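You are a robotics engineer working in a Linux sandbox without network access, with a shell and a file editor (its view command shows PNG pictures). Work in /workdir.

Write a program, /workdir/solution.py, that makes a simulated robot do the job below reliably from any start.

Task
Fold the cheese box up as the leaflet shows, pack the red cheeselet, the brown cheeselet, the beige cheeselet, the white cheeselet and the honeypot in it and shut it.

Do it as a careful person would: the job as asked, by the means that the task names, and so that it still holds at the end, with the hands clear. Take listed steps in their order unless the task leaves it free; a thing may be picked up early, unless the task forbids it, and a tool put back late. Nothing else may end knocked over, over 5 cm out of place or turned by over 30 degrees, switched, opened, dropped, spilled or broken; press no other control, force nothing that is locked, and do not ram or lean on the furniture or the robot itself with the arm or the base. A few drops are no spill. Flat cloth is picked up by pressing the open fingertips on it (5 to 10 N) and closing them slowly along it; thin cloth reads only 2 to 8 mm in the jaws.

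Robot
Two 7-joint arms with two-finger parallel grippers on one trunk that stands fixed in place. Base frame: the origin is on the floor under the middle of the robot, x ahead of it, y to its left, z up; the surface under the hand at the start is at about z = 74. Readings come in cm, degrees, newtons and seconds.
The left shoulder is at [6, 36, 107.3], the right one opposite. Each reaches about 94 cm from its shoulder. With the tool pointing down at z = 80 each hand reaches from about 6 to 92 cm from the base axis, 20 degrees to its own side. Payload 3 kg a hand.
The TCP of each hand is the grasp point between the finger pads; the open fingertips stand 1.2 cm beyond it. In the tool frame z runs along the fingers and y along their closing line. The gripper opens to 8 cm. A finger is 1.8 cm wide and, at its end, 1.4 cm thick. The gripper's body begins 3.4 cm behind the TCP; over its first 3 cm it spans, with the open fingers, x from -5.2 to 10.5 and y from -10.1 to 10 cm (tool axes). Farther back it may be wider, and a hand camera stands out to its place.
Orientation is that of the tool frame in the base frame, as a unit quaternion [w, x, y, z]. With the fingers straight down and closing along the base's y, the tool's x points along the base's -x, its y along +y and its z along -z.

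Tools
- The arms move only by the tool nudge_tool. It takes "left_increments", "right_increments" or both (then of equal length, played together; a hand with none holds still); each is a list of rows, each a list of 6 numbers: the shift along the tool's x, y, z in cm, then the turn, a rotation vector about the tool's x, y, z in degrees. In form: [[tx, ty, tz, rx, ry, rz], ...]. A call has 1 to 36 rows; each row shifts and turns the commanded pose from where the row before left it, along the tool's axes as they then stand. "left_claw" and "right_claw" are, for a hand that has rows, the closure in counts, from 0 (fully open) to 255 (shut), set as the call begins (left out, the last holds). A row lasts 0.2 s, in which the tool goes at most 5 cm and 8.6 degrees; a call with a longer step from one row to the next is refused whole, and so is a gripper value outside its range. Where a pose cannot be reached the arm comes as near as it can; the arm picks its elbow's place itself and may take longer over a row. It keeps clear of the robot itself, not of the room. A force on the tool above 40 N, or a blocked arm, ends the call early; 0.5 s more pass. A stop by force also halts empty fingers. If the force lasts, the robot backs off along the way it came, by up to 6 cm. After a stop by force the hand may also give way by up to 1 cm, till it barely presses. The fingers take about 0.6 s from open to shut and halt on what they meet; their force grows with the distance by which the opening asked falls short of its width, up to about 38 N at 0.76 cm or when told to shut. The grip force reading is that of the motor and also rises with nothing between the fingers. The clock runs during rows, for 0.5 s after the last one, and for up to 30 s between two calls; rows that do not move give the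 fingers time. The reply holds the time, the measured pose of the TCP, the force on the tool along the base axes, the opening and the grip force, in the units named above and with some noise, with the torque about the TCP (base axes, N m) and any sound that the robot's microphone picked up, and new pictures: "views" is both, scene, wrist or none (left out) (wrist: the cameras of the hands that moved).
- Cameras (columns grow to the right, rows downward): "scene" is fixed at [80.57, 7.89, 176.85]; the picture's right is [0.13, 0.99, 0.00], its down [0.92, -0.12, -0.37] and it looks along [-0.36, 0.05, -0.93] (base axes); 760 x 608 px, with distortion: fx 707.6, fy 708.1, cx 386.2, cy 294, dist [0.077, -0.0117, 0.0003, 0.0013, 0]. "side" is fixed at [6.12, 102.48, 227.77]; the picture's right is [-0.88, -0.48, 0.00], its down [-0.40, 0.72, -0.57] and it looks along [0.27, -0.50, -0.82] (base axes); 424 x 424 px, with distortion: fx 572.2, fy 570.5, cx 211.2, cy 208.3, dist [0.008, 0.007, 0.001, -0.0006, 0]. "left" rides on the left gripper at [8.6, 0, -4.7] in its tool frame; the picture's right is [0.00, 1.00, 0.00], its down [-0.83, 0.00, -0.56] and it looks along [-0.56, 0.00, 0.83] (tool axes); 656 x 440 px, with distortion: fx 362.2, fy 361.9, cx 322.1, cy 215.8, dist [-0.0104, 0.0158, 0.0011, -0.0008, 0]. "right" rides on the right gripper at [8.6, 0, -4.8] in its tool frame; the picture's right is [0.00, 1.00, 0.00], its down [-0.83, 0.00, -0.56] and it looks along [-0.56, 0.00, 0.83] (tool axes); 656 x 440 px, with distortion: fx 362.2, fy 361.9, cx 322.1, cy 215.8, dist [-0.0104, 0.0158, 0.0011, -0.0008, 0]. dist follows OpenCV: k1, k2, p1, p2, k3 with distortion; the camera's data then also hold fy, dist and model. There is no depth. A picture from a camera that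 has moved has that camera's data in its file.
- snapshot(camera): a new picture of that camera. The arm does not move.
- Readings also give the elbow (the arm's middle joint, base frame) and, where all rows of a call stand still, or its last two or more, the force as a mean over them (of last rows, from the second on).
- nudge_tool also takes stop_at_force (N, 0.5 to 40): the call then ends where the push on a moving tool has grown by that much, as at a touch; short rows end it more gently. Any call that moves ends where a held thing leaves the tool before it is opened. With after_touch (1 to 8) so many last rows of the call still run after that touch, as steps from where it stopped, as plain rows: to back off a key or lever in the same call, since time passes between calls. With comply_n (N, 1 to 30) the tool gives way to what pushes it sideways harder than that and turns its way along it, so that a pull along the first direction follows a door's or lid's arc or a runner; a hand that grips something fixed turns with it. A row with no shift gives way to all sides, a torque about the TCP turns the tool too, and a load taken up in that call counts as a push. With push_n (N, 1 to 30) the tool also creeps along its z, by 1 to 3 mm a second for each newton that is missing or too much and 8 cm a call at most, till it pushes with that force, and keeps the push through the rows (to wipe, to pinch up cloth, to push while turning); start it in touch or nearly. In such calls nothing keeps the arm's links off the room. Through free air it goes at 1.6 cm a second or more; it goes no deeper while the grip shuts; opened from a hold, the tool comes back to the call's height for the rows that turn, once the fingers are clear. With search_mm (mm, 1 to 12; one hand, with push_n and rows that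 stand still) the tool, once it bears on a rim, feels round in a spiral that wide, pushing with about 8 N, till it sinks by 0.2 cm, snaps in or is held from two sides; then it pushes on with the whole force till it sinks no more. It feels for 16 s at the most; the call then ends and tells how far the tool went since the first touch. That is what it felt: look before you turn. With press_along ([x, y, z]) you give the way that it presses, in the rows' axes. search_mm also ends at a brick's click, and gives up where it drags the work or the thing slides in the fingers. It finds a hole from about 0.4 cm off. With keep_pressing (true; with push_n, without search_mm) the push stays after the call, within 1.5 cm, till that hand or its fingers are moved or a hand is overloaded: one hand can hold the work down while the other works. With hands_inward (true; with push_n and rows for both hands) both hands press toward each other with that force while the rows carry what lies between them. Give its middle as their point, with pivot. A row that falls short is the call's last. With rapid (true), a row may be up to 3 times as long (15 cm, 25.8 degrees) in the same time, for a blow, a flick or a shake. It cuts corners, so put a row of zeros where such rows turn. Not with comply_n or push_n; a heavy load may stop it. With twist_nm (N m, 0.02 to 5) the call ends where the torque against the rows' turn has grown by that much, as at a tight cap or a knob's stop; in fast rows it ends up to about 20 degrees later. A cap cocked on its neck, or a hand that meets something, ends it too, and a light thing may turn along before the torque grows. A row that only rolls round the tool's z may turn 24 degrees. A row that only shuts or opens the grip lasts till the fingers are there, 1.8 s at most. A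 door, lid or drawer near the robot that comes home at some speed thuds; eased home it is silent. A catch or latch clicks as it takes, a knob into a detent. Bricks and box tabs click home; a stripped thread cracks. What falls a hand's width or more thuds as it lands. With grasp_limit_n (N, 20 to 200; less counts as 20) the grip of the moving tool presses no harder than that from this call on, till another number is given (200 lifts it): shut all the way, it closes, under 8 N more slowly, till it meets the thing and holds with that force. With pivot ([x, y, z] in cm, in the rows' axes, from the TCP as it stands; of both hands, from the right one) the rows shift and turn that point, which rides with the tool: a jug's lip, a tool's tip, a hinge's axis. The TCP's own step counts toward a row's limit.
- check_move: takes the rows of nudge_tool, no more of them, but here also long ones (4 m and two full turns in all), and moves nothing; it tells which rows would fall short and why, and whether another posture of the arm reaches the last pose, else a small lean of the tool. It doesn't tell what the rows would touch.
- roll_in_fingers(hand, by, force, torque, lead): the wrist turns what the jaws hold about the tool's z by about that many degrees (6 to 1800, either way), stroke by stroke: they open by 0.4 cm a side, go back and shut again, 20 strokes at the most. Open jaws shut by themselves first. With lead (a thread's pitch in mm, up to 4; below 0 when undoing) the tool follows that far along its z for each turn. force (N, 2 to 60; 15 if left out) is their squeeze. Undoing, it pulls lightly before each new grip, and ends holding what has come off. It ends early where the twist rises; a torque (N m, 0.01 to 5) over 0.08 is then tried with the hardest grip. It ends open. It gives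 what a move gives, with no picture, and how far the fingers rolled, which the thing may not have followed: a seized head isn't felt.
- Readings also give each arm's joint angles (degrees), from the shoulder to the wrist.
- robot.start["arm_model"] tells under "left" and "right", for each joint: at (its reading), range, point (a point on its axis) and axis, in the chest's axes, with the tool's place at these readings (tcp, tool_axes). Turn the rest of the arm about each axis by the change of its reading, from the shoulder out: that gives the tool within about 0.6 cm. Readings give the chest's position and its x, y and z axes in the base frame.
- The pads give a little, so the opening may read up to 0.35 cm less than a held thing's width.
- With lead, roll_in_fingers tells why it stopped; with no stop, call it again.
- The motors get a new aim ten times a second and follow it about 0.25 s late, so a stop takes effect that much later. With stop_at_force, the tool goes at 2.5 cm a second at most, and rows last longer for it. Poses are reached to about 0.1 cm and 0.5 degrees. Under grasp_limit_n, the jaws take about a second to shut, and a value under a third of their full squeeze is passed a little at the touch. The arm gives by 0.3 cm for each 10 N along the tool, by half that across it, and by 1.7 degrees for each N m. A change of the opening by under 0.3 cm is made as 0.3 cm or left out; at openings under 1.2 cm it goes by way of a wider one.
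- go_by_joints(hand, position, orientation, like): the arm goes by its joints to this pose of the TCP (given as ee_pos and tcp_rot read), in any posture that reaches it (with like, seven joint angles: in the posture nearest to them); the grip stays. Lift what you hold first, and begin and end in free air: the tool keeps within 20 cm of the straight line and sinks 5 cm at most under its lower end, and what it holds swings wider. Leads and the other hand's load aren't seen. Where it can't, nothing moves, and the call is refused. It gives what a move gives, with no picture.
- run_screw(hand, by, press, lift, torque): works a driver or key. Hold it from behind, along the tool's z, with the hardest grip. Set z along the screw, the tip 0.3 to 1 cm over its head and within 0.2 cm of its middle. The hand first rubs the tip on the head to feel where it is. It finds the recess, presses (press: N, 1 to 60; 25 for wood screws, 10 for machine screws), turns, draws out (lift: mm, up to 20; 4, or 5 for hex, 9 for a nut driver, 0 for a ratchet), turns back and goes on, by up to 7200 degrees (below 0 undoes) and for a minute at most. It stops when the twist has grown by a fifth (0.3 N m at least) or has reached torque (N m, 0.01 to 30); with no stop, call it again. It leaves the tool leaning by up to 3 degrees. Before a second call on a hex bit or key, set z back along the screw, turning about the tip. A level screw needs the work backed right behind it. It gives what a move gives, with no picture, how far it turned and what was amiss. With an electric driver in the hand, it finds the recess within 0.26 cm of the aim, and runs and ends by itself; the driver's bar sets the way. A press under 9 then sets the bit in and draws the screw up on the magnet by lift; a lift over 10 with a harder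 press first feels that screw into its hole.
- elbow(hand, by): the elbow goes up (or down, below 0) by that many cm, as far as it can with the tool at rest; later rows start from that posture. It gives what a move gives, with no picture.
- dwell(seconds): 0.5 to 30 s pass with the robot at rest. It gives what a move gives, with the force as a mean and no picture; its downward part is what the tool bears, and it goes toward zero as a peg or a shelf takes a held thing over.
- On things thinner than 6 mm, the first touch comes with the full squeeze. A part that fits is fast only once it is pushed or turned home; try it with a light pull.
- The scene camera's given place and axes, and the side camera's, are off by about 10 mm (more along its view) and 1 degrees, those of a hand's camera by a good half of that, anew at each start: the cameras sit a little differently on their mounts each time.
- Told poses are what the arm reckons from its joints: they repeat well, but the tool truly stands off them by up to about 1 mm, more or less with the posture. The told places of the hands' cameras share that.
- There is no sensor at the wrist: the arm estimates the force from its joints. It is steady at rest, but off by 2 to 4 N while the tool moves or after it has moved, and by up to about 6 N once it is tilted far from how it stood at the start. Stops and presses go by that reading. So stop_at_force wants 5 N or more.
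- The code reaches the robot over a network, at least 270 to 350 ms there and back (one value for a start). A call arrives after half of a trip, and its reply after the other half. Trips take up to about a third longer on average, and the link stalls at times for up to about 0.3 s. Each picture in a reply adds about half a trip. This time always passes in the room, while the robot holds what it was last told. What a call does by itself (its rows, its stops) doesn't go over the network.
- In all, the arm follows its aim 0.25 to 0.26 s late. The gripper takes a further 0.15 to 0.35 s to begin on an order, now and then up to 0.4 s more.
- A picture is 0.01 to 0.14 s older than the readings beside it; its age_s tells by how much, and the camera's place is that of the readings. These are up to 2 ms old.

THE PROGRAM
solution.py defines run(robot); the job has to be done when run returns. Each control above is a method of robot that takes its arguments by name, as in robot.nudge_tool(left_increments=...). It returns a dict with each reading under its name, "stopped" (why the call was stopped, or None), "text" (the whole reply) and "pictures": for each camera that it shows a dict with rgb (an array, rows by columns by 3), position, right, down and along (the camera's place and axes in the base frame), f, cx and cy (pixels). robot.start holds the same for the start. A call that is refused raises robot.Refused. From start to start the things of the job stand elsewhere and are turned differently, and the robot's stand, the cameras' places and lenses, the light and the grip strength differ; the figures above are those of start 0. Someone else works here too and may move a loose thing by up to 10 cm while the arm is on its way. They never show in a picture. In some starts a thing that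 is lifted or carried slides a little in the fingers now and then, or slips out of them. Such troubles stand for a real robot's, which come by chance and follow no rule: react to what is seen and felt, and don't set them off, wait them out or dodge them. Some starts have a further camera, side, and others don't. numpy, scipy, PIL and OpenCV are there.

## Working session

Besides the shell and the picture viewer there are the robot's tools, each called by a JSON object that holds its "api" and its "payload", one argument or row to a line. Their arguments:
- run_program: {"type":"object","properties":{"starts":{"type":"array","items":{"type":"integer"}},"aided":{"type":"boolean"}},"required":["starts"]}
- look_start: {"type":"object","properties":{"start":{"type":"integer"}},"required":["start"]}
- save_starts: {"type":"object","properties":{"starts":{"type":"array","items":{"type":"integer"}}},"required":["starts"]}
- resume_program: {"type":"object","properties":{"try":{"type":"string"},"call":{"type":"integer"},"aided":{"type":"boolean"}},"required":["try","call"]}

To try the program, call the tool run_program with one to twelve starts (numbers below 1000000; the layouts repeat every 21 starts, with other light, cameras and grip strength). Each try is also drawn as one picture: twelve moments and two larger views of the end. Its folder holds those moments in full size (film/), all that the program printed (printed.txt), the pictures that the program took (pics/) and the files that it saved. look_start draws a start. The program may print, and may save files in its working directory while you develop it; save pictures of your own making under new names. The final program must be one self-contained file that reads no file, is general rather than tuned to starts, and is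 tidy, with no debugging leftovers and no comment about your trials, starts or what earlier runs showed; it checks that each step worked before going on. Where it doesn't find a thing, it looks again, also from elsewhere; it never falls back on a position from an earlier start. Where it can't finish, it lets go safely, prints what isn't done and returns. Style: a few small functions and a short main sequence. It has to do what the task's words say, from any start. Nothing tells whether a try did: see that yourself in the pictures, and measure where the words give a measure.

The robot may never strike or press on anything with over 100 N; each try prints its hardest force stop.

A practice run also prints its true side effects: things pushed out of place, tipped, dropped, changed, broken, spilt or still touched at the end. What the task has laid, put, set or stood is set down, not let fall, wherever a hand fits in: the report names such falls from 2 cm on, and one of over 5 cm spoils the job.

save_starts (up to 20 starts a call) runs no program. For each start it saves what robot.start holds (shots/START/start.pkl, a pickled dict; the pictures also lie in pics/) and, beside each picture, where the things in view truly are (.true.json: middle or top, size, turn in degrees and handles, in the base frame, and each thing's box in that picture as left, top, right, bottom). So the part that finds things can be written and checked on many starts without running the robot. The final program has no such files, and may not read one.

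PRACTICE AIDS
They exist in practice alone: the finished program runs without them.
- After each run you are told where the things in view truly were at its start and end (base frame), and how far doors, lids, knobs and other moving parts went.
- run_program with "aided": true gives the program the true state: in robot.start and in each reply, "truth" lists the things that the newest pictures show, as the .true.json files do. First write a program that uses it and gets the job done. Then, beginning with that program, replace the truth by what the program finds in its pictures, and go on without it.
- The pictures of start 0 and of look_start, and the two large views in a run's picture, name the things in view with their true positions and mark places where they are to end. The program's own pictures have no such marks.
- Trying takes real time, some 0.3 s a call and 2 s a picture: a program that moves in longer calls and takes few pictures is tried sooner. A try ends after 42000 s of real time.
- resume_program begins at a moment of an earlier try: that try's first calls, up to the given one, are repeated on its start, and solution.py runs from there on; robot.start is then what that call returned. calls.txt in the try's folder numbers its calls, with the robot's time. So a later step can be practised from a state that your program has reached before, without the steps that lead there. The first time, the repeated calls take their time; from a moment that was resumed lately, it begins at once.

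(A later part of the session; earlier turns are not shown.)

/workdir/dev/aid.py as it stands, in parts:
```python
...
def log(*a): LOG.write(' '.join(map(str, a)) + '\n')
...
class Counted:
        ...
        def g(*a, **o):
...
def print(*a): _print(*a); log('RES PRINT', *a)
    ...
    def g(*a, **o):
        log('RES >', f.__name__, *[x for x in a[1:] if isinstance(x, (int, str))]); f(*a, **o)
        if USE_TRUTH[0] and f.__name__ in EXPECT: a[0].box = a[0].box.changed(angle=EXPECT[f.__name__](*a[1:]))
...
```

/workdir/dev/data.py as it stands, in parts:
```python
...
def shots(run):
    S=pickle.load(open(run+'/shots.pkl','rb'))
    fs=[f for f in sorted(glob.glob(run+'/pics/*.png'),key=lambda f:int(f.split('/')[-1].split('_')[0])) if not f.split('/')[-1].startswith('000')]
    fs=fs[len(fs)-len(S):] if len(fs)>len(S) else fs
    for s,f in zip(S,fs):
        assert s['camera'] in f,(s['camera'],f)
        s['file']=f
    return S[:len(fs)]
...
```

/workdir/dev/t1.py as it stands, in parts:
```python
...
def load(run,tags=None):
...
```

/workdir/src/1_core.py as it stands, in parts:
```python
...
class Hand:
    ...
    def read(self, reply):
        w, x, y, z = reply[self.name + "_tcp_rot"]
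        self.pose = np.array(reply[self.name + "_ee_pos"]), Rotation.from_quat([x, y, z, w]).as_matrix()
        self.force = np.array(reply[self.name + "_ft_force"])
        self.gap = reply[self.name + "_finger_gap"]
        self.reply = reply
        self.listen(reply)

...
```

View /workdir/runs/081_start22/film.png

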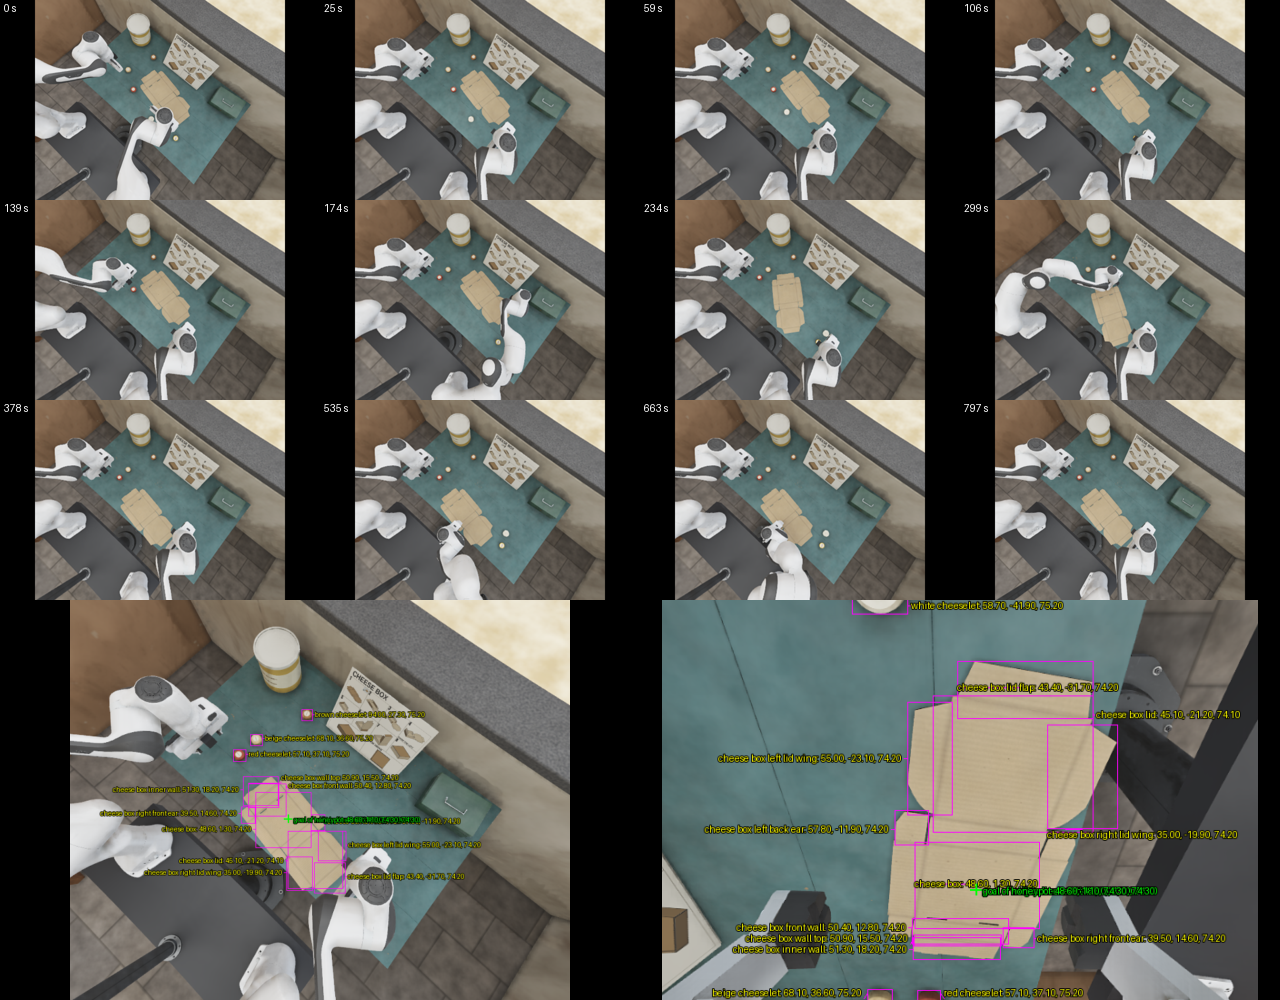

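```bash
cd /workdir && tail -n 9 runs/081_start23/log.txt | cut -c1-200; echo; grep -n -A45 "> pack beige" runs/081_start37/log.txt | head -50 | sed -E 's/  +/ /g; s/ oF \[[^]]*\]//' | cut -c1-210
```

```text
#419 t1057 L 17 tip [ 0.07 -8.72  5.37] err [0.07 0.07 0.87] r0.3 F [0.3 1.1 3.5] g0.00/30 q [-24  38  46 125 -41  39  58] oF [-1.7 -0.6  0.3] STOP stopped in row 17 (left hand): the force on the tool
#420 t1059 L 4 tip [ 0.08 -8.63  5.26] err [-0.    0.09 -0.11] r0.5 F [-2.2  0.1 20.8] g0.00/30 q [-23  38  46 125 -42  38  59] oF [-1.7 -0.6  0.3]  
#421 t1061 R 5 tip [-0.09 15.46 24.03] err [-0.07 -0.09  0.03] r0.1 F [1.6 1.3 0.3] g8.00/0 q [-34  18  63 119 -21  54  34] oF [-1.9 -0.2 19.8]  
#422 t1063 R 10 tip [-7.76 37.04 29.95] err [-0.01 -0.01 -0.05] r0.4 F [ 1.3 -1.8  0.4] g8.00/0 q [-44 -19  46 136  16  59 -99] oF [-1.8 -0.  19. ]  
RES PRINT Stopped: it found no way there; nothing moved. Not done: fold the tray, fold the lid, pack the box, shut the box.
#424 t1065 L 2 tip [-0.1  -8.79  5.94] err [-0.17 -0.15 -0.82] r0.5 F [0.4 1.  0.6] g0.00/29 q [-24  36  46 125 -41  39  58] oF [-0.3 -0.9 -0.9]  
#425 t1066 L 1 tip [-0.09 -8.79  6.05] err [0.01 0.   0.11] r0.0 F [0.4 1.  0.4] g1.50/0 q [-24  36  47 125 -40  39  58] oF [-0.4 -1.  -0.9]  
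#426 t1068 L 6 tip [ 0.34 -8.83 10.99] err [ 0.13 -0.05  0.06] r0.0 F [ 1.5  0.4 -0.3] g1.50/0 q [-29  30  53 126 -34  43  54] oF [-0.6 -1.  -0.8]  
RES END call 426

572:RES > pack beige cheeselet
573-RES > set_aside beige cheeselet
574-#641 t1642 L 13 tip [36.61 31.89 22.39] err [-0.05 0.05 0.14] r0.2 F [ 1.2 -1.7 -0.9] g8.00/0 q [ -26 73 64 60 -79 44 -151] 
575-#642 t1644 L 3 tip [36.7 31.65 11.93] err [ 0.03 -0.19 -0.07] r0.2 F [ 1.7 -1.5 -0.7] g8.00/0 q [ -23 81 60 56 -85 37 -148] 
576-#644 t1646 L 2 tip [37.3 31.65 4.44] err [ 0.11 -0.13 -0.06] r0.2 F [ 2.4 -0.9 -1.2] g8.00/0 q [ -16 91 58 43 -83 32 -153] 
577-#645 t1648 L 8 tip [37.34 31.69 0.93] err [ 0.14 -0.08 -0.07] r0.3 F [ 2.8 -2.3 -0.8] g8.00/0 q [ -11 98 59 31 -79 31 -160] 
578-#646 t1652 L 1 tip [37.34 31.69 0.95] err [ 0.14 -0.08 -0.05] r0.3 F [ 2.4 -2.3 -0.6] g0.00/0 q [ -11 98 59 31 -80 31 -160] 
579-RES PRINT To pack the beige cheeselet: the fingers missed the beige cheeselet.
580-#647 t1653 L 1 tip [37.34 31.69 0.95] err [ 0.14 -0.08 -0.05] r0.3 F [ 2.5 -2.4 -0.7] g1.49/0 q [ -11 98 59 31 -80 31 -160] 
581-#648 t1655 L 6 tip [34.34 31.8 4.86] err [ 0.17 -0.14 -0.12] r0.3 F [ 2. -2.9 -2.2] g1.49/0 q [ -22 81 49 60 -84 28 -141] 
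582-#649 t1656 L 1 tip [34.29 31.81 7.13] err [ 0.11 -0.14 -0.13] r0.3 F [ 2.3 -2. -1. ] g1.49/0 q [ -24 78 50 63 -83 29 -141] 
583-#650 t1658 L 4 tip [34.24 31.95 24.16] err [ 0.07 0. -0.1 ] r0.2 F [ 2.5 -2.2 -1.5] g1.49/0 q [ -30 64 59 70 -73 40 -147] 
584-#651 t1661 L 13 tip [-5.31 36.55 29.75] err [ 0.01 -0.16 -0.25] r0.4 F [ 1.8 -2.2 -0.7] g7.97/0 q [-106 33 116 135 -33 64 -61] 
585-RES look #654 t1663 [54.8 -4.4 -2.8] err [ 0. -0. 0.2] TO=82(+7) IN=97(-8) BA~35 bei[-4.5 3.7]
586:RES > pack beige cheeselet
587-RES > set_aside beige cheeselet
588-#655 t1672 L 11 tip [37.83 31.26 22.29] err [-0.07 -0.13 0.03] r0.3 F [ 2.2 -1.7 -1.7] g7.97/0 q [ -21 71 60 56 -84 47 -136] 
589-#656 t1674 L 3 tip [38.03 31.44 12.05] err [0.12 0.05 0.04] r0.2 F [ 0.4 -1.3 -2. ] g7.97/0 q [ -18 80 57 52 -89 41 -133] 
590-RES PRINT To pack the beige cheeselet: the beige cheeselet is no longer where it was.
591-#658 t1676 L 5 tip [34.89 31.05 15.91] err [ 0.04 0.08 -0.04] r0.2 F [ 2.2 -2.4 -1.6] g7.97/0 q [ -26 70 56 68 -90 41 -125] 
592-#659 t1677 L 2 tip [34.9 31.11 24.2 ] err [ 0.06 0.14 -0.06] r0.3 F [ 2.1 -0.5 -1.8] g7.97/0 q [ -28 65 61 69 -84 47 -130] 
593-#660 t1680 L 11 tip [-4.6 37.29 29.74] err [ 0.03 0.05 -0.26] r0.4 F [ 2.1 -1.2 0. ] g7.97/0 q [-100 40 112 134 -40 69 -56] 
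594-RES look #663 t1682 [54.8 -4.4 -2.8] err [ 0. -0. 0.2] TO=82(+7) IN=97(-8) 
595:RES > pack beige cheeselet
596-RES > set_aside beige cheeselet
597-#664 t1692 L 16 tip [40.03 28.41 22.53] err [-2.67 0.55 0.28] r7.0 F [ 2.1 -0.4 -0.9] g7.97/0 q [ -7 85 74 24 -63 53 -194] ['left hand out of reach, approached as far as the arm can: row 16 (row 16: the arm
598-RES PRINT To pack the beige cheeselet: the left hand fell short (out of reach).
599-#665 t1694 L 1 tip [39.98 28.42 24.28] err [-0.05 0.02 0.03] r0.1 F [ 1.6 -1.8 -1.2] g7.97/0 q [ -9 83 74 26 -63 54 -192] 
600-#666 t1698 L 15 tip [-4.7 37.19 30.07] err [-0.09 -0.03 0.07] r0.2 F [ 2.3 -1. -1.9] g7.97/0 q [-106 34 116 135 -33 66 -61] 
601-RES look #669 t1699 [54.8 -4.4 -2.8] err [ 0. -0. 0.2] TO=82(+7) IN=97(-8) 
602:RES > pack beige cheeselet
603-RES > set_aside beige cheeselet
604-#670 t1709 L 16 tip [40.1 28.27 22.73] err [-2.6 0.43 0.48] r6.8 F [ 2.3 -2.4 -1.5] g7.97/0 q [ -8 85 74 24 -63 53 -194] ['left hand out of reach, approached as far as the arm can: row 16 (row 16: the arm i
605-RES PRINT To pack the beige cheeselet: the left hand fell short (out of reach).
606-#671 t1710 L 1 tip [40.03 28.26 24.23] err [-0.07 -0.01 -0.02] r0.2 F [ 1.7 -0.7 -0.8] g7.97/0 q [ -8 83 74 25 -63 54 -193] 
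607-#672 t1714 L 15 tip [-4.75 37.01 29.81] err [-0.14 -0.22 -0.19] r0.5 F [ 2.7 -1.6 -0.9] g7.97/0 q [-99 42 112 134 -42 70 -54] 
608-RES look #675 t1715 [54.8 -4.4 -2.8] err [ 0. -0. 0.2] TO=82(+7) IN=97(-8) 
609:RES > pack beige cheeselet
610-RES > set_aside beige cheeselet
611-#676 t1725 L 16 tip [40.05 28.46 22.73] err [-2.65 0.61 0.48] r7.3 F [ 2.6 -2.2 -0.9] g7.97/0 q [ -8 85 77 26 -66 53 -192] ['left hand out of reach, approached as far as the arm can: row 16 (row 16: the arm
612-RES PRINT To pack the beige cheeselet: the left hand fell short (out of reach).
613-#677 t1726 L 1 tip [40.03 28.55 24.22] err [-0.02 0.09 -0.03] r0.1 F [ 2.7 -2.3 -2.1] g7.97/0 q [ -9 84 77 27 -66 54 -192] 
614-#678 t1730 L 15 tip [-4.68 37.11 30.02] err [-0.06 -0.11 0.02] r0.3 F [ 2.8 -1.7 -0.3] g7.97/0 q [-100 41 113 134 -40 70 -55] 
615-RES look #681 t1731 [54.8 -4.4 -2.7] err [0. 0. 0.3] TO=82(+7) IN=97(-8) 
616:RES > pack beige cheeselet
617-RES > set_aside beige cheeselet
618-#682 t1741 L 16 tip [40.06 28.41 22.66] err [-2.66 0.6 0.41] r7.4 F [ 2.8 -2. -0.6] g7.97/0 q [ -8 84 74 26 -63 52 -192] ['left hand out of reach, approached as far as the arm can: row 16 (row 16: the arm i
619-RES PRINT To pack the beige cheeselet: the left hand fell short (out of reach).
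620-#683 t1742 L 1 tip [40. 28.44 24.29] err [-0.06 0.03 0.04] r0.0 F [ 2.4 -1. -1.4] g7.97/0 q [ -7 83 73 23 -62 54 -194] 
621-#684 t1747 L 15 tip [-4.6 37.14 30.01] err [-0.01 -0.05 0.01] r0.3 F [ 1.7 -1.2 -1.5] g7.97/0 q [-106 33 116 135 -32 65 -61] 
```

```bash
cd /workdir && cat > dev/items.py <<'E'
# true item positions whenever they change
import sys,glob,pickle,numpy as np
for run in sys.argv[1:]:
  for d in sorted(glob.glob('/workdir/runs/'+run)):
    last={}; print('==',d[14:],end=' ')
    for s in pickle.load(open(d+'/shots.pkl','rb')):
        for t in s['truth'] or []:
            if 'box' in t['name']: continue
            c=np.array(t['centre']); p=last.get(t['name'])
            if p is not None and np.linalg.norm(c-p[1])>0.5 and np.linalg.norm(c-p[1])<12: print('%s #%d-%d %s->%s%s;'%(t['name'][:3],p[0],s['n'],p[1][:2].round(1),c.round(1),' tilt%s'%t['tilt'] if t.get('tilt') else ''),end=' ')
            last[t['name']]=s['n'],c
    print()
E
python3 dev/items.py '081_*' '076_*' | sed -E 's/  +/ /g; s/\[ /[/g'
```

```text
== 081_start22 whi #17-27 [47.9 -11.2]->[50.1 -4.1 75.2]; hon #49-63 [49.9 -37.5]->[48.9 -41. 75.5]; hon #108-122 [48.9 -41. ]->[49. -45. 75.5]; 
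== 081_start23 whi #35-45 [62.5 -36.9]->[61.8 -45.2 75.2]; 
== 081_start29 hon #49-63 [71.1 -33.7]->[76.1 -38.1 75.5]; red #656-670 [85.6 23.3]->[79.1 23.9 75.2]; bro #706-719 [54.4 16.6]->[48.4 7.7 75.5]; bei #723-737 [89.1 32.8]->[79.1 32.8 75.2]; hon #776-786 [76.1 -38.1]->[79.7 -32.6 75.5]; hon #799-809 [79.7 -32.6]->[78. -28. 76.1] tilt89; 
== 081_start33 red #603-616 [52.5 48.1]->[53.1 40.9 75.2]; 
== 081_start36 red #589-600 [44.6 47.6]->[45.4 47.5 75.2]; whi #703-734 [48.4 0. ]->[48.4 0.6 75.5]; 
== 081_start37 bro #17-31 [66.4 24.5]->[76. 25. 75.2]; bei #643-653 [93.8 25.4]->[98.7 21.4 75.2]; 
== 081_start39 bei #17-31 [71.3 28. ]->[76. 33.1 75.2]; red #639-653 [82.5 25.5]->[76. 23.1 75.2]; bei #741-772 [54.8 -0.1]->[54.8 -0.7 75.5]; whi #741-772 [47.3 0.5]->[47.3 -0.1 75.5]; hon #741-772 [51.1 3.8]->[51.1 3.2 75.8]; 
== 076_start0 bro #17-31 [47.5 51.7]->[48. 53.8 75.2]; red #35-42 [65.5 31.3]->[71.8 32.6 75.2]; 
== 076_start17 whi #17-31 [55.8 -32.1]->[56. -40.9 75.2]; hon #710-724 [89.9 -31. ]->[79.1 -30.9 75.5]; hon #728-738 [79.1 -30.9]->[78.1 -36. 75.5]; 
== 076_start19 whi #715-729 [81.8 -19.7]->[79. -23.8 75.2]; 
== 076_start3 bei #17-25 [58.4 37.9]->[53.7 41.3 75.2]; red #626-636 [44.1 39.9]->[45.5 39.5 75.2]; whi #789-811 [49.9 -0.2]->[49.2 1.3 75.4]; 
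== 076_start4 whi #17-31 [77. -29.4]->[77.1 -32. 75.2]; bei #35-49 [50.8 33.3]->[48.1 38. 75.2]; red #53-67 [76.7 33.4]->[79.1 37.1 75.2]; bei #98-108 [48.1 38. ]->[53.8 35.3 75.2]; red #737-767 [56.4 6.6]->[56.4 7.6 75.5]; bro #737-767 [48.8 6.4]->[48.8 7.3 75.5]; bei #737-767 [56.7 -1.2]->[56.8 -0.2 75.5]; whi #737-767 [49.1 -1.3]->[49.1 -0.4 75.5]; hon #737-767 [52.8 2.5]->[52.8 3.4 75.8]; red #768-798 [56.4 7.6]->[56.4 8.8 75.5]; bro #768-798 [48.8 7.3]->[48.8 8.5 75.5]; bei #768-798 [56.8 -0.2]->[56.8 0.7 75.5]; whi #768-798 [49.1 -0.4]->[49.2 0.6 75.5]; hon #768-798 [52.8 3.4]->[52.8 4.5 75.8]; 
== 076_start5 bei #17-31 [65.9 27.2]->[66.1 37.1 75.2]; whi #35-49 [49.4 -39.4]->[48. -46.8 75.2]; red #53-67 [56.8 29.2]->[56.1 37.1 75.2]; 
```

```bash
cd /workdir && dev/l 081_start29 795 806 200; grep -h -B3 "held thing" runs/081_start{29,33,36}/log.txt runs/076_start3/log.txt | grep -A0 "held thing" | grep "^#" | sed -E 's/  +/ /g; s/ q .*STOP//' | cut -c1-150; dev/pp 3 0.66 081_start29 799x 810 815x 824x 825x
```

```text
#797 t1987 R 8 [28.11 35.72 22.06] err [-0.02 0.05 0.06] r0.3 F [-1.7 -1.7 -1.4] g7.98/0 oF [2.2 1.2 -0.4] 
#798 t1988 R 3 [28.13 35.72 11.86] err [-0.01 0.04 -0.14] r0.2 F [-3.2 -1.1 -0.9] g7.98/0 oF [1.9 1.4 -0.8] 
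#800 t1990 R 2 [28.73 35.23 4.43] err [0.08 0.08 -0.07] r0.2 F [-1.2 -2.4 -0.9] g7.98/0 oF [1.9 -0.2 -0.3] 
#801 t1992 R 8 [28.66 35.27 0.86] err [0.01 0.12 -0.14] r0.2 F [-1.5 -0.8 -0.2] g7.98/0 oF [2.1 0.5 -0.8] 
#802 t1995 R 1 [28.67 35.28 0.88] err [0.02 0.13 -0.12] r0.2 F [-1.4 -0.6 -0.5] g4.19/21 oF [2. 0.5 -0.8] 
#803 t1997 R 5 [28.63 35.26 7.31] err [-0.02 0.11 -0.19] r0.1 F [-0.1 -1.2 -0.5] g3.18/0 oF [2.4 0.2 -1.2] STOP stopped in row 5 (right hand): the held thing left the tool; the commanded pose is now t
#804 t1998 R 1 [28.63 35.23 7.3] err [-0. -0.03 -0.01] r0.1 F [-1. -1.9 -0.3] g4.70/0 oF [2.3 0.2 -1.1] 
#805 t2000 R 5 [28.95 35.03 12.33] err [0.01 -0.05 0.03] r0.1 F [-1.7 -0.2 -1.1] g4.70/0 oF [2.4 -0.2 -1.7] 
#806 t2002 R 3 [28.9 35.02 23.97] err [-0.04 -0.05 -0.03] r0.2 F [-0.7 -1.4 0.1] g4.70/0 oF [2.6 0.2 -1.7] 
#696 t1774 L 19 tip [ -0.37 -10.02 7.45] err [ 3.52 -6.1 -0.35] r6.2 F [ 1.5 -0.1 1.2] g0.05/0 stopped in row 17 (left hand): the held thing left the 
#803 t1997 R 5 tip [28.63 35.26 7.31] err [-0.02 0.11 -0.19] r0.1 F [-0.1 -1.2 -0.5] g3.18/0 stopped in row 5 (right hand): the held thing left the to
#608 t1634 L 17 tip [ 0.97 -32.87 7.46] err [ -2.89 -28.95 -0.34] r33.2 F [ 0.6 -0.9 -0.7] g3.80/0 stopped in row 5 (left hand): the held thing left t
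#593 t1518 L 5 tip [-9.41 51.18 7.48] err [-0.07 0.07 -0.02] r0.6 F [ 1.3 0.9 -2.2] g4.59/0 stopped in row 5 (left hand): the held thing left the tool
#661 t1679 R 5 tip [ 9.61 -32.99 7.48] err [ 0.05 -0.07 -0.02] r0.5 F [ 1. 0.1 -3.3] g4.54/0 stopped in row 5 (right hand): the held thing left the to
#630 t1453 L 5 tip [ -6.67 -36.31 7.5 ] err [-0.05 0.05 0. ] r0.2 F [ 1.1 -0.4 -0.5] g4.54/0 stopped in row 5 (left hand): the held thing left the too
#680 t1543 L 5 tip [ 3.09 -37.22 7.52] err [0.07 0.01 0.02] r0.4 F [ 1. -1.2 0.2] g4.70/0 stopped in row 5 (left hand): the held thing left the tool; 
#712 t1597 R 5 tip [-12.7 44.41 6.98] err [-0.06 0.06 -0.52] r0.6 F [-1.2 -0.6 2.2] g4.03/0 stopped in row 5 (right hand): the held thing left the too
```

View /workdir/dev/v.png

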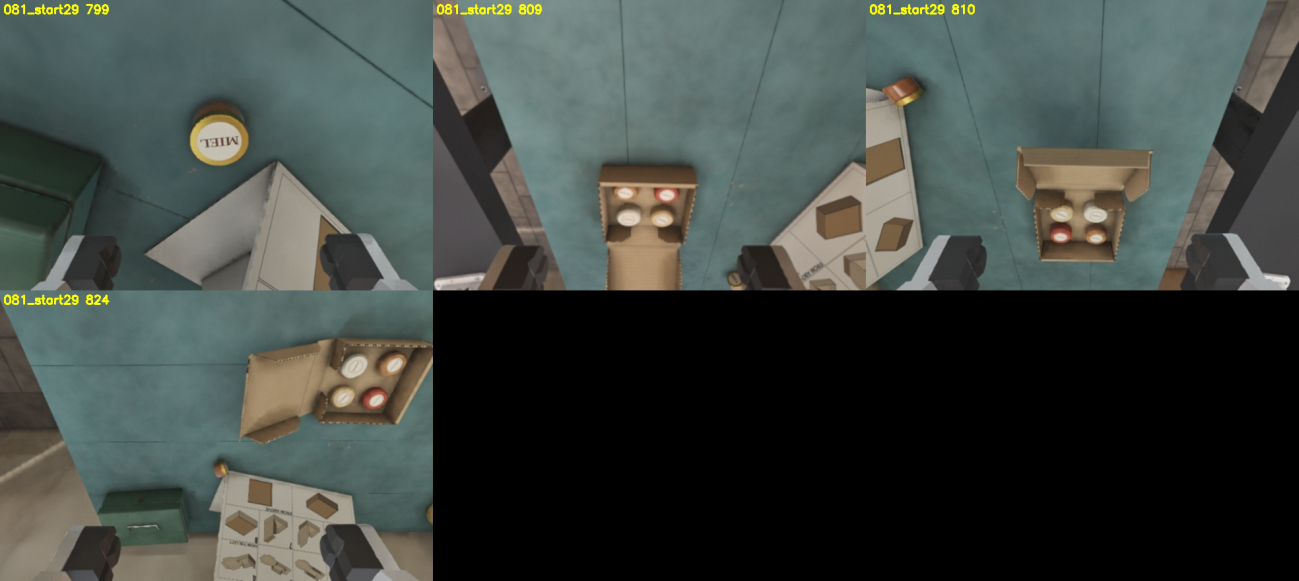

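```bash
cd /workdir && dev/l 081_start29 688 699 200; dev/l 081_start29 708 716 200; echo; grep -B6 -A6 "out of reach" runs/081_start33/log.txt | sed -E 's/  +/ /g; s/ oF \[[^]]*\]//' | cut -c1-420 | head -14; cat dev/arm.py | head -40; dev/pp 2 0.8 081_start29 691x 700 
```

```text
#689 t1760 L 6 [18.2 -42.94 22.05] err [-0.09 0.02 0.05] r0.5 F [1.1 -0. 0.5] g8.00/0 oF [-0.4 -0.8 -0.6] 
#690 t1762 L 3 [18.35 -43.01 11.99] err [0.06 -0.04 -0.01] r0.3 F [2.2 -0.5 0.2] g8.00/0 oF [-1.8 -0.5 -0.6] 
#692 t1764 L 2 [18.82 -43.38 4.47] err [0.18 -0.07 -0.03] r0.4 F [0.8 1.2 1.] g8.00/0 oF [-0.6 -1. -2.1] 
#693 t1766 L 8 [18.76 -43.47 0.98] err [0.13 -0.15 -0.02] r0.3 F [1.8 -0.3 1.4] g8.00/0 oF [-1.1 -1.2 -1.9] 
#694 t1768 L 1 [18.76 -43.5 0.99] err [0.12 -0.18 -0.01] r0.5 F [1.8 -0.4 1.4] g5.01/21 oF [-1.1 -1.2 -1.6] 
#695 t1770 L 5 [18.73 -43.48 7.45] err [0.1 -0.16 -0.05] r0.4 F [1.9 -1.3 -0.7] g5.01/21 oF [-1.4 -0.4 -1.7] 
#696 t1774 L 19 [-0.37 -10.02 7.45] err [3.52 -6.1 -0.35] r6.2 F [1.5 -0.1 1.2] g0.05/0 oF [-0.1 -0.5 -0.8] STOP stopped in row 17 (left hand): the held thing left the tool; the commanded pose is now 
#697 t1775 L 1 [-0.36 -10.01 7.46] err [0.01 0.01 0.01] r0.2 F [1.4 0.3 1.6] g1.50/0 oF [-0.4 -0.5 -1.1] 
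#698 t1777 L 5 [-0.15 -9.74 12.49] err [0.02 -0.04 0.05] r0.1 F [2.8 -0.3 -0.1] g1.50/0 oF [-1. -1.1 -0.7] 
#699 t1779 L 3 [-0.18 -9.69 24.03] err [-0.01 -0. 0.03] r0.3 F [1.7 -0.4 -0.8] g1.50/0 oF [-2.8 -1.4 -0.6] 
#708 t1795 L 8 [1.73 -12.73 1.] err [0.13 0.06 0.] r0.3 F [2. 0.7 0.7] g8.00/0 oF [-0.9 -1.9 -1.] 
#709 t1797 L 1 [1.73 -12.72 0.99] err [0.13 0.07 -0.01] r0.3 F [2. 0.7 0.6] g5.02/20 oF [-0.9 -1.9 -1.] 
#710 t1799 L 5 [1.65 -12.78 7.47] err [0.05 0.02 -0.03] r0.3 F [1.6 0.3 -1.4] g5.02/21 oF [0.4 -1.9 -1.6] 
#711 t1801 L 6 [-3.76 -3.84 7.8] err [0.15 0.05 0.] r0.5 F [3.1 0. 0.9] g4.98/20 oF [-1.1 -0.5 -1.5] 
#712 t1804 L 6 [-3.73 -3.81 2.81] err [0.17 0.08 0.01] r0.4 F [1. 1.1 -1.3] g4.98/20 oF [-1.3 -1.2 -1.9] 
#713 t1807 L 11 [-3.77 -3.78 1.54] err [0.13 0.11 0.34] r0.4 F [1.8 1.4 0.9] g4.98/21 oF [-1.2 0.2 -2.6] TOUCH11
#714 t1808 L 1 [-3.77 -3.78 1.54] err [0. 0. 0.] r0.4 F [2. 1. 0.6] g5.89/0 oF [-1.4 0.1 -2.7] 
#715 t1810 L 4 [-3.77 -3.84 4.55] err [-0. -0.06 0.01] r0.4 F [0.9 1.3 0.7] g5.89/0 oF [-0.5 1.3 -1.5] 
#716 t1812 L 5 [-3.77 -3.86 24.] err [-0. -0.08 0.] r0.4 F [1.3 0.3 -0.1] g5.89/0 oF [0.2 -2.3 0.4] 

#645 t1710 L 3 tip [ 15.58 -57.16 11.96] err [ 0.14 -0.1 -0.04] r0.3 F [-0.7 0.9 0.4] g8.00/0 q [-70 58 63 95 -62 65 -78] 
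#647 t1712 L 2 tip [ 15.79 -57.24 4.49] err [ 0.16 -0.17 -0.01] r0.3 F [-0.5 -0.4 0.5] g8.00/0 q [-66 65 57 93 -67 60 -76] 
#648 t1715 L 8 tip [ 15.81 -57.31 0.91] err [ 0.18 -0.24 -0.09] r0.3 F [ 0.7 -0.3 0.1] g8.00/0 q [-64 68 54 91 -69 58 -75] 
#649 t1717 L 1 tip [ 15.81 -57.31 0.91] err [ 0.18 -0.24 -0.09] r0.3 F [ 0.9 -0.4 0.2] g5.04/18 q [-64 68 54 91 -69 58 -75] 
#650 t1719 L 5 tip [ 15.79 -57.29 7.47] err [ 0.16 -0.22 -0.03] r0.3 F [ 0.4 -0.7 -1.2] g5.04/19 q [-67 62 60 94 -65 62 -76] 
#651 t1725 L 23 tip [-3.49 -4.01 7.16] err [ 0.4 -0.09 -0.64] r0.8 F [ 0.4 -0.5 -0.5] g5.04/19 q [-32 48 65 127 -62 54 28] 
RES PRINT To pack the brown cheeselet: the left hand fell short (out of reach).
#652 t1729 L 16 tip [-3.59 -3.91 1.22] err [-0.1 0.09 0.42] r0.4 F [-1.3 0.3 1. ] g5.04/19 q [-26 53 57 125 -68 50 32] STOP stopped in row 16 (left hand): the force on the tool changed by as much as was asked; the commanded pose now l 
#653 t1730 L 1 tip [-3.59 -3.91 1.22] err [0. 0. 0.] r0.0 F [-0.9 0.5 0.4] g6.52/0 q [-26 53 57 125 -68 50 32] 
#654 t1733 L 6 tip [-3.34 -3.61 6.22] err [0.03 0. 0.01] r0.0 F [-0.4 0.1 -0.8] g6.52/0 q [-30 48 63 126 -62 52 28] 
#655 t1734 L 1 tip [-3.37 -3.57 6.96] err [ 0. 0.04 -0.04] r0.0 F [-0.6 -0.1 -1. ] g6.52/0 q [-32 48 65 127 -61 53 28] 
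#656 t1735 L 4 tip [-3.4 -3.64 24.06] err [-0.02 -0.02 0.06] r0.0 F [ 1.5 -0. 0. ] g6.52/0 q [-49 39 91 125 -44 68 20] 
#657 t1738 L 6 tip [ -0.48 -29.36 29.97] err [ 0.07 -0.04 -0.03] r0.4 F [ 0.2 -0.8 -0.5] g8.00/0 q [-89 62 110 132 -56 85 -44] 
import numpy as np,pickle
from scipy.spatial.transform import Rotation as Ro
from scipy.optimize import least_squares
M=pickle.load(open('/workdir/shots/15/start.pkl','rb'))['arm_model']
CH=np.array([0,0,107.3])
def fk(h,q):
    m=M[h]; R=np.eye(3); t=np.zeros(3); P=[]
    for i in range(7):
        p=np.array(m['point'][i]); a=np.array(m['axis'][i])
        P.append(R@p+t+CH)
        r=Ro.from_rotvec(a*np.radians(q[i]-m['at'][i])).as_matrix()
        t=t+R@(p-r@p); R=R@r
    return R@np.array(m['tcp'])+t+CH,R@np.array(m['tool_axes']).T,np.array(P)
def swivel(h,P):
    s,e,w=P[0],P[3],P[4]; n=(w-s)/np.linalg.norm(w-s); up=np.array([0,0,1.])-n*n[2]; up/=np.linalg.norm(up)
    out=np.cross(up,n)*(1 if h=='left' else -1)
    return np.degrees(np.arctan2((e-s)@out,(e-s)@up))
def ik(h,p,r,sw,q0):
    def f(q):
        a,b,P=fk(h,q); return np.r_[a-p,np.degrees(Ro.from_matrix(b.T@r).as_rotvec())*.3,(swivel(h,P)-sw)*.3]
    lo,hi=np.array(M[h]['range']).T
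    s=least_squares(f,q0,bounds=(lo,hi)); return s.x,s.cost
def down(cam):
    x=np.array(cam,float); z=np.array([0,0,-1.]); return np.column_stack([x,np.cross(z,x),z])
if __name__=='__main__':
    np.set_printoptions(precision=0,suppress=True,linewidth=200)
    for h,s in (('left',1),('right',-1)):
      for sw in (0,20,35,50):
        for p,c in (([50,28*s,92],[-1,0,0]),([50,28*s,92],[0,s,0]),([58,2*s,75.5],[1,0,0]),([68,2*s,75.5],[0,s,0]),([36,2*s,75.5],[0,s,0]),([46,2*s,75.5],[-1,0,0])):
            q0=np.array([0,20,0,120,0,50,-90 if c[1] else (-170 if c[0]>0 else 0)],float)
            q0[0]=-sw*.8; q0[2]=sw
            q,e=ik(h,np.array(p),down(c),sw,q0); print(h,sw,p,c,q,'%.2f'%e,fk(h,q)[2][3])
      break
```

```bash
cd /workdir && for r in 29 39 37; do dev/q 081_start$r 2600 | sed -E 's/ \[-?[0-9. -]*\]//g; s/ #[0-9]+//g' | cut -c1-1500 | head -8; done
```

```text
== 081_start29
> set_aside white w+~2 ; set_aside honeypot ; push_blank ; push_blank ; push_blank w-=0(+3) w+=0(+2) ; push_blank
#103 R 16 tip F g0.99/0 LIMIT r w-=0(+2) w+=0(+3) ; start_side -1 BA~3 LI=-1 s-~17 e-+~4 w+=0(+3) ; start_side 1 s-~23 w-=1(+2) s+~18 ; raise_side 1 125 0 BA~2 LI=-2 w-=1(+2) s+~60 w+=1(+3) ; raise_side 1 160 15 w-=1(+2) s+~89 e+-=-13 e++~-12 w+=1 ; raise_side -1 125 0 s-~53 w-=1(+3) ; raise_side -1 160 15 s-~89 e--=-12(-2) e-+~-12 w-=1 ; pinch_ear 1 LI=-0 FL=1 e--=-12(-2) e++~47 w+=1 ; turn_ear 1 -1 e--=-12(-2) s+~81 e+-=76(+2) ; pinch_ear -1 e--=-12(-2) e-+~46 e+-=76(+2) ; turn_ear -1 -1 s-~81 e--=76 e+-=76(+2) ; start_front FR=19 e+-=76(+2) w+=1 ; roll_front FR=90 TO=70(+17) IN=108(-42) s-~92 e--=90(-12) s+~91 e+-=90(-14) ; latch_again TO=87(+2) IN=92(-3) ; turn_ear -1 1 165 5 TO=87(+2) IN=92(-3) e-+~96 ; turn_ear 1 1 165 5 TO=87(+2) IN=92(-3) e++~95 w+=1 ; start_wing 1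 TO=86(+3) IN=93(-4) BA~2 w+=21(-3) ; start_wing -1 TO=85(+4) IN=94(-5) LI=-1(-3) w-=19(-5) w+=21(-4) ; raise_wing 1 125 0 TO=85(+4) IN=94(-5) BA~1 LI=0 FL=1 w-=19(-3) w+=50(-2) ; raise_wing 1 165 5 TO=85(+4) IN=94(-5) w-=19(-3) w+=89 ; raise_wing -1 125 0 TO=85(+4) IN=94(-5) w-=54 ; raise_wing -1 165 5 TO=85(+4) IN=94(-5) w-=93 ; raise_back TO=84(+5) IN=95(-6) BA~34 ; bend_flap TO=84(+5) IN=95(-6) FL=47(-3) ; pack red; set_aside red TO=84(+5) IN=95(-6) FL=47(-4) ; pack red TO=84(+5) IN=95(-6) FL=47(-5) ; pack brown
PRINT To pack the brown: the left hand fell short (stopped in row 17 (left hand): the held thing left the tool; the commanded pose is now the measured one). TO=84(+5) IN=95(-6) FL=47(-5) ; pack brown TO=84(+5) IN=95(-6) FL=47(-6) ; pack beige; set_aside beige TO=84(+5) IN=95(-6) FL=47(-6) ; pack beige TO=84(+5) IN=95(-6) FL=47(-6) ; pack white TO=84(+5) IN=95(-6) FL=47(-6) ; pack honeypot
PRINT To pack the honeypot: the fingers missed the honeypot. TO=84(+5) IN=95(-6) FL=47(-7) hon[-3.8 -5.8]; pack honeypot
PRINT To pack the honeypot: the honeypot is no longer where it was. TO=84(+5) IN=95(-6) FL=47(-7) ; pack honeypot
PRINT To pack the honeypot: the right hand fell short (stopped in row 5 (right hand): the held thing left the tool; the commanded pose is now the measured one). TO=84(+5) IN=95(-6) FL=47(-7) hon[1.8 -4.6]; pack honeypot
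PRINT To pack the honeypot: the honeypot is no longer where it was. TO=84(+5) IN=95(-6) FL=47(-7) hon[1.8 -4.6]; pack honeypot
== 081_start39
> set_aside beige ; set_aside white ; set_aside honeypot ; push_blank
#74 R 68 tip F g0.00/1 LIMIT r
PRINT To push the blank to its place: the right hand fell short (stopped in row 30 (right hand): the force on the tool passed its limit at 40 N (the readings are from after the stop); the commanded pose is now the measured one).
#75 R 1 tip F g1.49/0 LIMIT r BA~-0 LI=0 FL=0 ; push_blank ; push_blank w-=-0(+4) w+=0(+3) ; push_blank w-=-0(+3) w+=0(+3) ; start_side -1 BA~4 LI=-2 s-~20 w+=0(+3) ; start_side 1 s-~25 w-=1(+3) s+~18 ; raise_side 1 125 0 w-=1(+2) s+~60 w+=1(+2) ; raise_side 1 160 15 w-=1(+3) s+~88 e+-=-13 e++~-12 w+=1 ; raise_side -1 125 0 s-~54 w-=1(+4) ; raise_side -1 160 15 s-~89 e--=-14 e-+~-11 w-=1(+2) ; pinch_ear 1
#273 L 1 tip F g2.99/0 LIMIT r LI=-0 w-=1 e++~46 ; turn_ear 1 -1 w-=1 s+~80 e+-=75(-2) ; pinch_ear -1 e-+~47 ; turn_ear -1 -1 s-~82 e--=77 w-=1(+2) ; start_front FR=18 w-=1(+3) e+-=75(-2) ; roll_front FR=89 TO=88(+3) IN=91(-12) s-~91 e--=90(-10) w-=1(+2) s+~92 e+-=90(-11) ; turn_ear -1 1 165 5 IN=91(-2) LI=-0 e-+~100 w-=1 ; turn_ear 1 1 165 5 IN=91(-2) e++~95 ; start_wing 1 TO=86(+3) IN=93(-4) w-=1 w+=22 ; start_wing -1 TO=85(+4) IN=94(-5) w-=20(-5) w+=22(-4) ; raise_wing 1 125 0 TO=85(+4) IN=94(-5) BA~1 LI=-0 FL=1 w-=20(-2) w+=49(-3) ; raise_wing 1 165 5 TO=85(+4) IN=94(-5) w-=20(-3) w+=88 ; raise_wing -1 125 0 TO=85(+4) IN=94(-5) LI=-0 w-=54 ; raise_wing -1 165 5 TO=85(+4) IN=94(-5) w-=90 ; raise_back TO=84(+6) IN=96(-7) BA~35 ; bend_flap TO=84(+6) IN=96(-7) FL=47(-3) ; pack red; set_aside red TO=84(+6) IN=96(-7) LI=-1 FL=47(-5) ; pack red TO=84(+6) IN=96(-7) FL=47(-6) ; pack brown TO=84(+6) IN=96(-7) LI=-1(-2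) FL=47(-7) ; pack beige TO=84(+6) IN=96(-7) FL=47(-8) ; pack white TO=84(+6) IN=96(-7) FL=47(-9) bei[-7.1 -0.5]; pack honeypot TO=84(+6) IN=96(-7) LI=-1(-2) FL=47(-9) bei[-8.3 0.7]; shut_lid TO=84(+5) IN=96(-7) BA=88 LI=95(-3) FL=85(-26) w-~69 e++=89(+6) w+~72 bei[-8.3 1.3]
PRINT The box is folded, packed and shut.
END call 773
== 081_start37
> set_aside brown w+~3 ; set_aside red ; push_blank ; push_blank ; push_blank w+=0(+3) ; start_side -1 BA~3 LI=-2 s-~17 w+=0(+3) ; start_side 1 s-~23 w-=1(+2) s+~17 ; raise_side 1 125 0 LI=-2 w-=1 s+~59 w+=1(+2) ; raise_side 1 160 15 FL=-0 s+~89 e+-=-11 e++~-10 w+=1 ; raise_side -1 125 0 s-~52 e-+~3 ; raise_side -1 160 15 s-~88 e--=-8 e-+~-8 ; pinch_ear 1
#242 R 1 tip F g2.98/0 LIMIT l LI=-1 e++~46 ; turn_ear 1 -1 s+~80 e+-=75 ; pinch_ear -1 e-+~46 ; turn_ear -1 -1 s-~80 e--=76 ; start_front FR=19 ; roll_front FR=89 TO=87 IN=92(-11) s-~91 e--=90(+11) s+~91 e+-=90(+11) ; turn_ear -1 1 165 5 IN=92(-3) LI=-0 e-+~97 ; turn_ear 1 1 165 5 IN=92(-3) e++~97 ; start_wing 1 TO=86(+3) IN=93(-4) w+=21 ; start_wing -1 TO=84(+4) IN=95(-6) w-=19 ; raise_wing 1 125 0 TO=84(+4) IN=95(-6) BA~-0 LI=-0 w+=52 ; raise_wing 1 165 5 TO=84(+4) IN=95(-6) w+=87 ; raise_wing -1 125 0 TO=84(+4) IN=95(-6) w-=58 ; raise_wing -1 165 5 TO=84(+4) IN=95(-6) FL=1 w-=94 ; raise_back TO=82(+7) IN=97(-8) BA~34 LI=-1 ; bend_flap TO=82(+7) IN=97(-8) FL=47 ; pack red TO=82(+7) IN=97(-8) ; pack brown TO=82(+7) IN=97(-8) ; pack beige; set_aside beige
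PRINT To pack the beige: the fingers missed the beige. TO=82(+7) IN=97(-8) BA~35 bei[-4.5 3.7]; pack beige; set_aside beige
PRINT To pack the beige: the beige is no longer where it was. TO=82(+7) IN=97(-8) ; pack beige; set_aside beige
#664 L 16 tip F g7.97/0 ['left hand out of reach, approached as far as the arm can: row 16 (row 16: the arm is stretched; short by 2.7 cm and 7.0 degrees)']
PRINT To pack the beige: the left hand fell short (out of reach). TO=82(+7) IN=97(-8) ; pack beige; set_aside beige
#670 L 16 tip F g7.97/0 ['left hand out of reach, approached as far as the arm can: row 16 (row 16: the arm is stretched; short by 2.7 cm and 7.0 degrees)']
```

```bash
cd /workdir && python3 - <<'E'
import glob,re,numpy as np
for f in sorted(glob.glob('runs/076_*/log.txt')+glob.glob('runs/081_*/log.txt')):
    L=open(f).read().split('\n'); out=[]; name=''
    for i,l in enumerate(L):
        if l.startswith(('RES > pack','RES > set_aside')): name=l.split()[2][0]+l.split()[3][:3]
        m=re.match(r'#\d+ t\d+ . (\d+) tip \[(.*?)\].* g([\d.]+)/(\d+)',l)
        if m and 'held thing' in l: out.append(name+':SLIP')
        elif m and m[1]=='11' and 3.9<float(m[3])<5.4 and int(m[4])>10: out.append('%s:%.2f%s'%(name,float(m[2].split()[2])-(1.3 if name[0]=='p' else 1),'' if 'STOP' in l else '!'))
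    print(f[5:16],' '.join(out))
E
dev/l 081_start39 70 77 200; dev/l 081_start29 100 105 200
```

```text
076_start0/ sbro:-0.01! swhi:-0.05 shon:-0.04! pred:-0.01 pbro:0.03 pbei:0.01! pwhi:0.03! phon:-0.03!
076_start17 swhi:0.01 sbro:-0.05 pred:-0.01 pbro:0.27 pbei:-0.01 pwhi:0.07 shon:-0.04! phon:6.16! phon:6.06! phon:-0.04!
076_start19 shon:0.03 sred:-0.02! pred:0.02! sbro:-0.10! pbro:-0.05 pbei:-0.07 swhi:-0.20! pwhi:0.03 phon:-0.04
076_start3/ swhi:-0.03 sred:-0.06 shon:-0.05 pred:SLIP pred:-0.01! pbro:-0.05 pbei:SLIP pbei:-0.03! pwhi:SLIP pwhi:-0.03 phon:0.01
076_start4/ swhi:-0.04! sbei:-0.03! sred:-0.05! shon:-0.02 pred:-0.12 pbro:-0.04 pbei:-0.03 pwhi:0.03 phon:5.95! phon:-0.03
076_start5/ sbei:0.00! swhi:0.06 sred:-0.02! sbro:3.88! sbro:-0.05 pred:0.00 pbro:0.02 pbei:0.03! pwhi:0.06 phon:6.22! phon:-0.03!
081_start22 swhi:-0.08! shon:0.06! sred:-0.04! shon:-0.06
081_start23 sred:-0.04!
081_start29 swhi:3.90! swhi:-0.01 shon:-0.04! sred:-0.05! pred:-0.09 pbro:SLIP pbro:0.24 sbei:0.03! pbei:0.07! pwhi:-0.03 phon:SLIP
081_start33 shon:0.02! pred:SLIP pred:-0.07! pbei:0.00 pwhi:-0.05! phon:-0.01
081_start36 swhi:0.09! pred:SLIP pred:-0.01 pbro:0.01 pbei:0.02 pwhi:SLIP pwhi:0.02 phon:-0.02
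081_start37 sbro:-0.08! sred:-0.07! pred:0.01! pbro:-0.01
081_start39 sbei:-0.03! swhi:-0.08 shon:0.02 sred:-0.13! pred:6.34! pred:-0.08 pbro:-0.10! pbei:-0.05 pwhi:0.01 phon:0.02
#70 t149 R 2 [-14.54 27.5 0.95] err [-0. 0. -0.05] r0.1 F [0.4 1. 0.1] g0.00/25 oF [-0.8 1.4 1.8] 
#71 t152 R 5 [-14.58 27.48 0.28] err [-0.04 -0.02 -0.07] r0.1 F [-0.8 1.5 1.5] g0.00/26 oF [-0.5 1.6 0.9] 
#72 t156 R 16 [-14.63 27.5 -0.55] err [-0.09 0. -0.1] r0.1 F [-0. 2.1 1.] g0.00/25 oF [0.2 1.1 1.1] 
#74 t170 R 68 [10.33 28.45 -0.01] err [-0.18 -0.3 -0.45] r0.3 F [-0. 1.2 1.6] g0.00/1 oF [-0.2 1.8 1.8] LIMIT30
#75 t172 R 1 [10.36 28.45 -0.01] err [0.04 0. 0.] r0.0 F [-0.4 1.1 1.3] g1.49/0 oF [-0.5 1.9 1.5] LIMIT1
#76 t174 R 6 [10.32 28.45 4.97] err [-0.07 -0.01 -0.02] r0.1 F [1.5 2.8 1.2] g1.49/0 oF [-0.5 1.6 1.6] 
#77 t175 R 1 [10.36 28.46 6.96] err [-0.02 -0.01 -0.04] r0.1 F [-1.2 0.4 1.3] g1.49/0 oF [-0.8 1.5 1.3] 
#100 t251 R 10 [-15.7 6.91 6.99] err [-0.01 -0.1 -0.01] r0.3 F [-1.7 -0.5 -1.4] g0.00/13 oF [0.5 -0.6 -0.2] 
#101 t252 R 2 [-15.75 6.94 0.99] err [-0.06 -0.06 -0.01] r0.2 F [-2.7 -0.9 0.9] g0.00/13 oF [0.1 1.2 1.4] 
#102 t254 R 5 [-15.69 6.94 0.34] err [0. -0.05 0.03] r0.3 F [-1.2 -0.7 -1.] g0.00/13 oF [-0.2 1.2 1.5] 
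#103 t257 R 16 [-15.72 6.92 0.01] err [-0.03 -0.08 0.5] r0.2 F [-1.9 -0.8 -0.6] g0.99/0 oF [-0.6 1.5 2.1] LIMIT10
#104 t260 R 13 [-13.19 6.95 0.32] err [0. -0.05 -0.05] r0.2 F [0.3 0.1 -2.2] g0.00/0 oF [-0.1 1.3 2.2] 
#105 t262 R 2 [-13.18 7.02 6.97] err [0.01 0.02 -0.03] r0.2 F [-0.4 0.9 -2.5] g0.00/0 oF [1. 0.5 1.2] 
```

```bash
cd /workdir && wc -l dev/t[3-9].py dev/t10.py; grep -l plan_push dev/*.py; cat $(grep -l plan_push dev/t*.py | head -1); python3 - <<'E'
import pickle,glob
for f in sorted(glob.glob('/workdir/runs/08[1]*/states.pkl')+glob.glob('/workdir/runs/076*/states.pkl')):
    S=pickle.load(open(f,'rb')); t=S['table']; k=[n for n in S if n!='table'][0]
    print(f[14:25],'edge',t['edge'],'far',t['far'],'goal',S[k]['goal'])
E
```

```text
  25 dev/t3.py
   9 dev/t4.py
  20 dev/t5.py
  15 dev/t6.py
  23 dev/t7.py
  19 dev/t8.py
  33 dev/t9.py
  30 dev/t10.py
 174 total
dev/t5.py
dev/t7.py
exec(open('dev/t1.py').read().split("if __name__")[0])
import types,os
if not os.path.exists('dev/maps.pkl'):
    M={}
    for run in sorted(glob.glob('runs/06[67]_*')):
        hs,vs,T=load(run); b=find_blank(vs); b,g=fit(b,vs,calibrate=True,reaches=(14,7,3.5,2.5)); it,best=find_items(vs)
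        print(run[5:],' '.join('%s %.2f %s'%(n[:3],best[n][0],(it[n]-T[n]['centre'][:2]).round(1)) if n in it else n+' MISSING' for n in ITEMS))
        M[run]=(Table(vs,b,it).__dict__,(b.x,b.y,b.yaw),it)
    pickle.dump(M,open('dev/maps.pkl','wb'))
for run,(td,b,it) in pickle.load(open('dev/maps.pkl','rb')).items():
    tb=Table.__new__(Table); tb.__dict__=td
    B=types.SimpleNamespace(table=tb,box=Box(*b),items=it,hands=[H('left'),H('right')]); choose_place(B)
    out=[];t=time.time()
    for k in range(14):
        m=misplacement(B.box,B.goal)
        if m<1.3: break
        try: h,c,p,o,path=plan_push(B)
        except Failed: out.append('STUCK'); break
        out.append('%.0f%s(%.0f,%.0f)'%(m,h.name[0],*p[:2])); B.box=Box(path[-1].x,path[-1].y,path[-1].yaw,B.box.hand)
    print(run[9:],*out,'%.1f'%m,'%.1fs'%((time.time()-t)/k))
076_start0/ edge 18.0 far 71 goal (np.int64(47), -4, 0, 1)
076_start17 edge 29.0 far 82 goal (52, 4, 180, -1)
076_start19 edge 38.0 far 98 goal (np.float64(55.0), -4, 0, 1)
076_start3/ edge 24.0 far 80 goal (52, 4, 180, -1)
076_start4/ edge 29.0 far 86 goal (52, 4, 180, -1)
076_start5/ edge 23.0 far 83 goal (52, 4, 180, -1)
081_start22 edge 34.0 far 96 goal (52, 4, 180, -1)
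081_start23 edge 34.0 far 92 goal (52, 4, 180, -1)
081_start29 edge 28.0 far 82 goal (52, 4, 180, -1)
081_start33 edge 29.0 far 86 goal (52, 4, 180, -1)
081_start36 edge 29.0 far 87 goal (52, -4, 0, 1)
081_start37 edge 34.0 far 83 goal (52, -4, 0, 1)
081_start39 edge 28.0 far 82 goal (52, 4, 180, -1)
```

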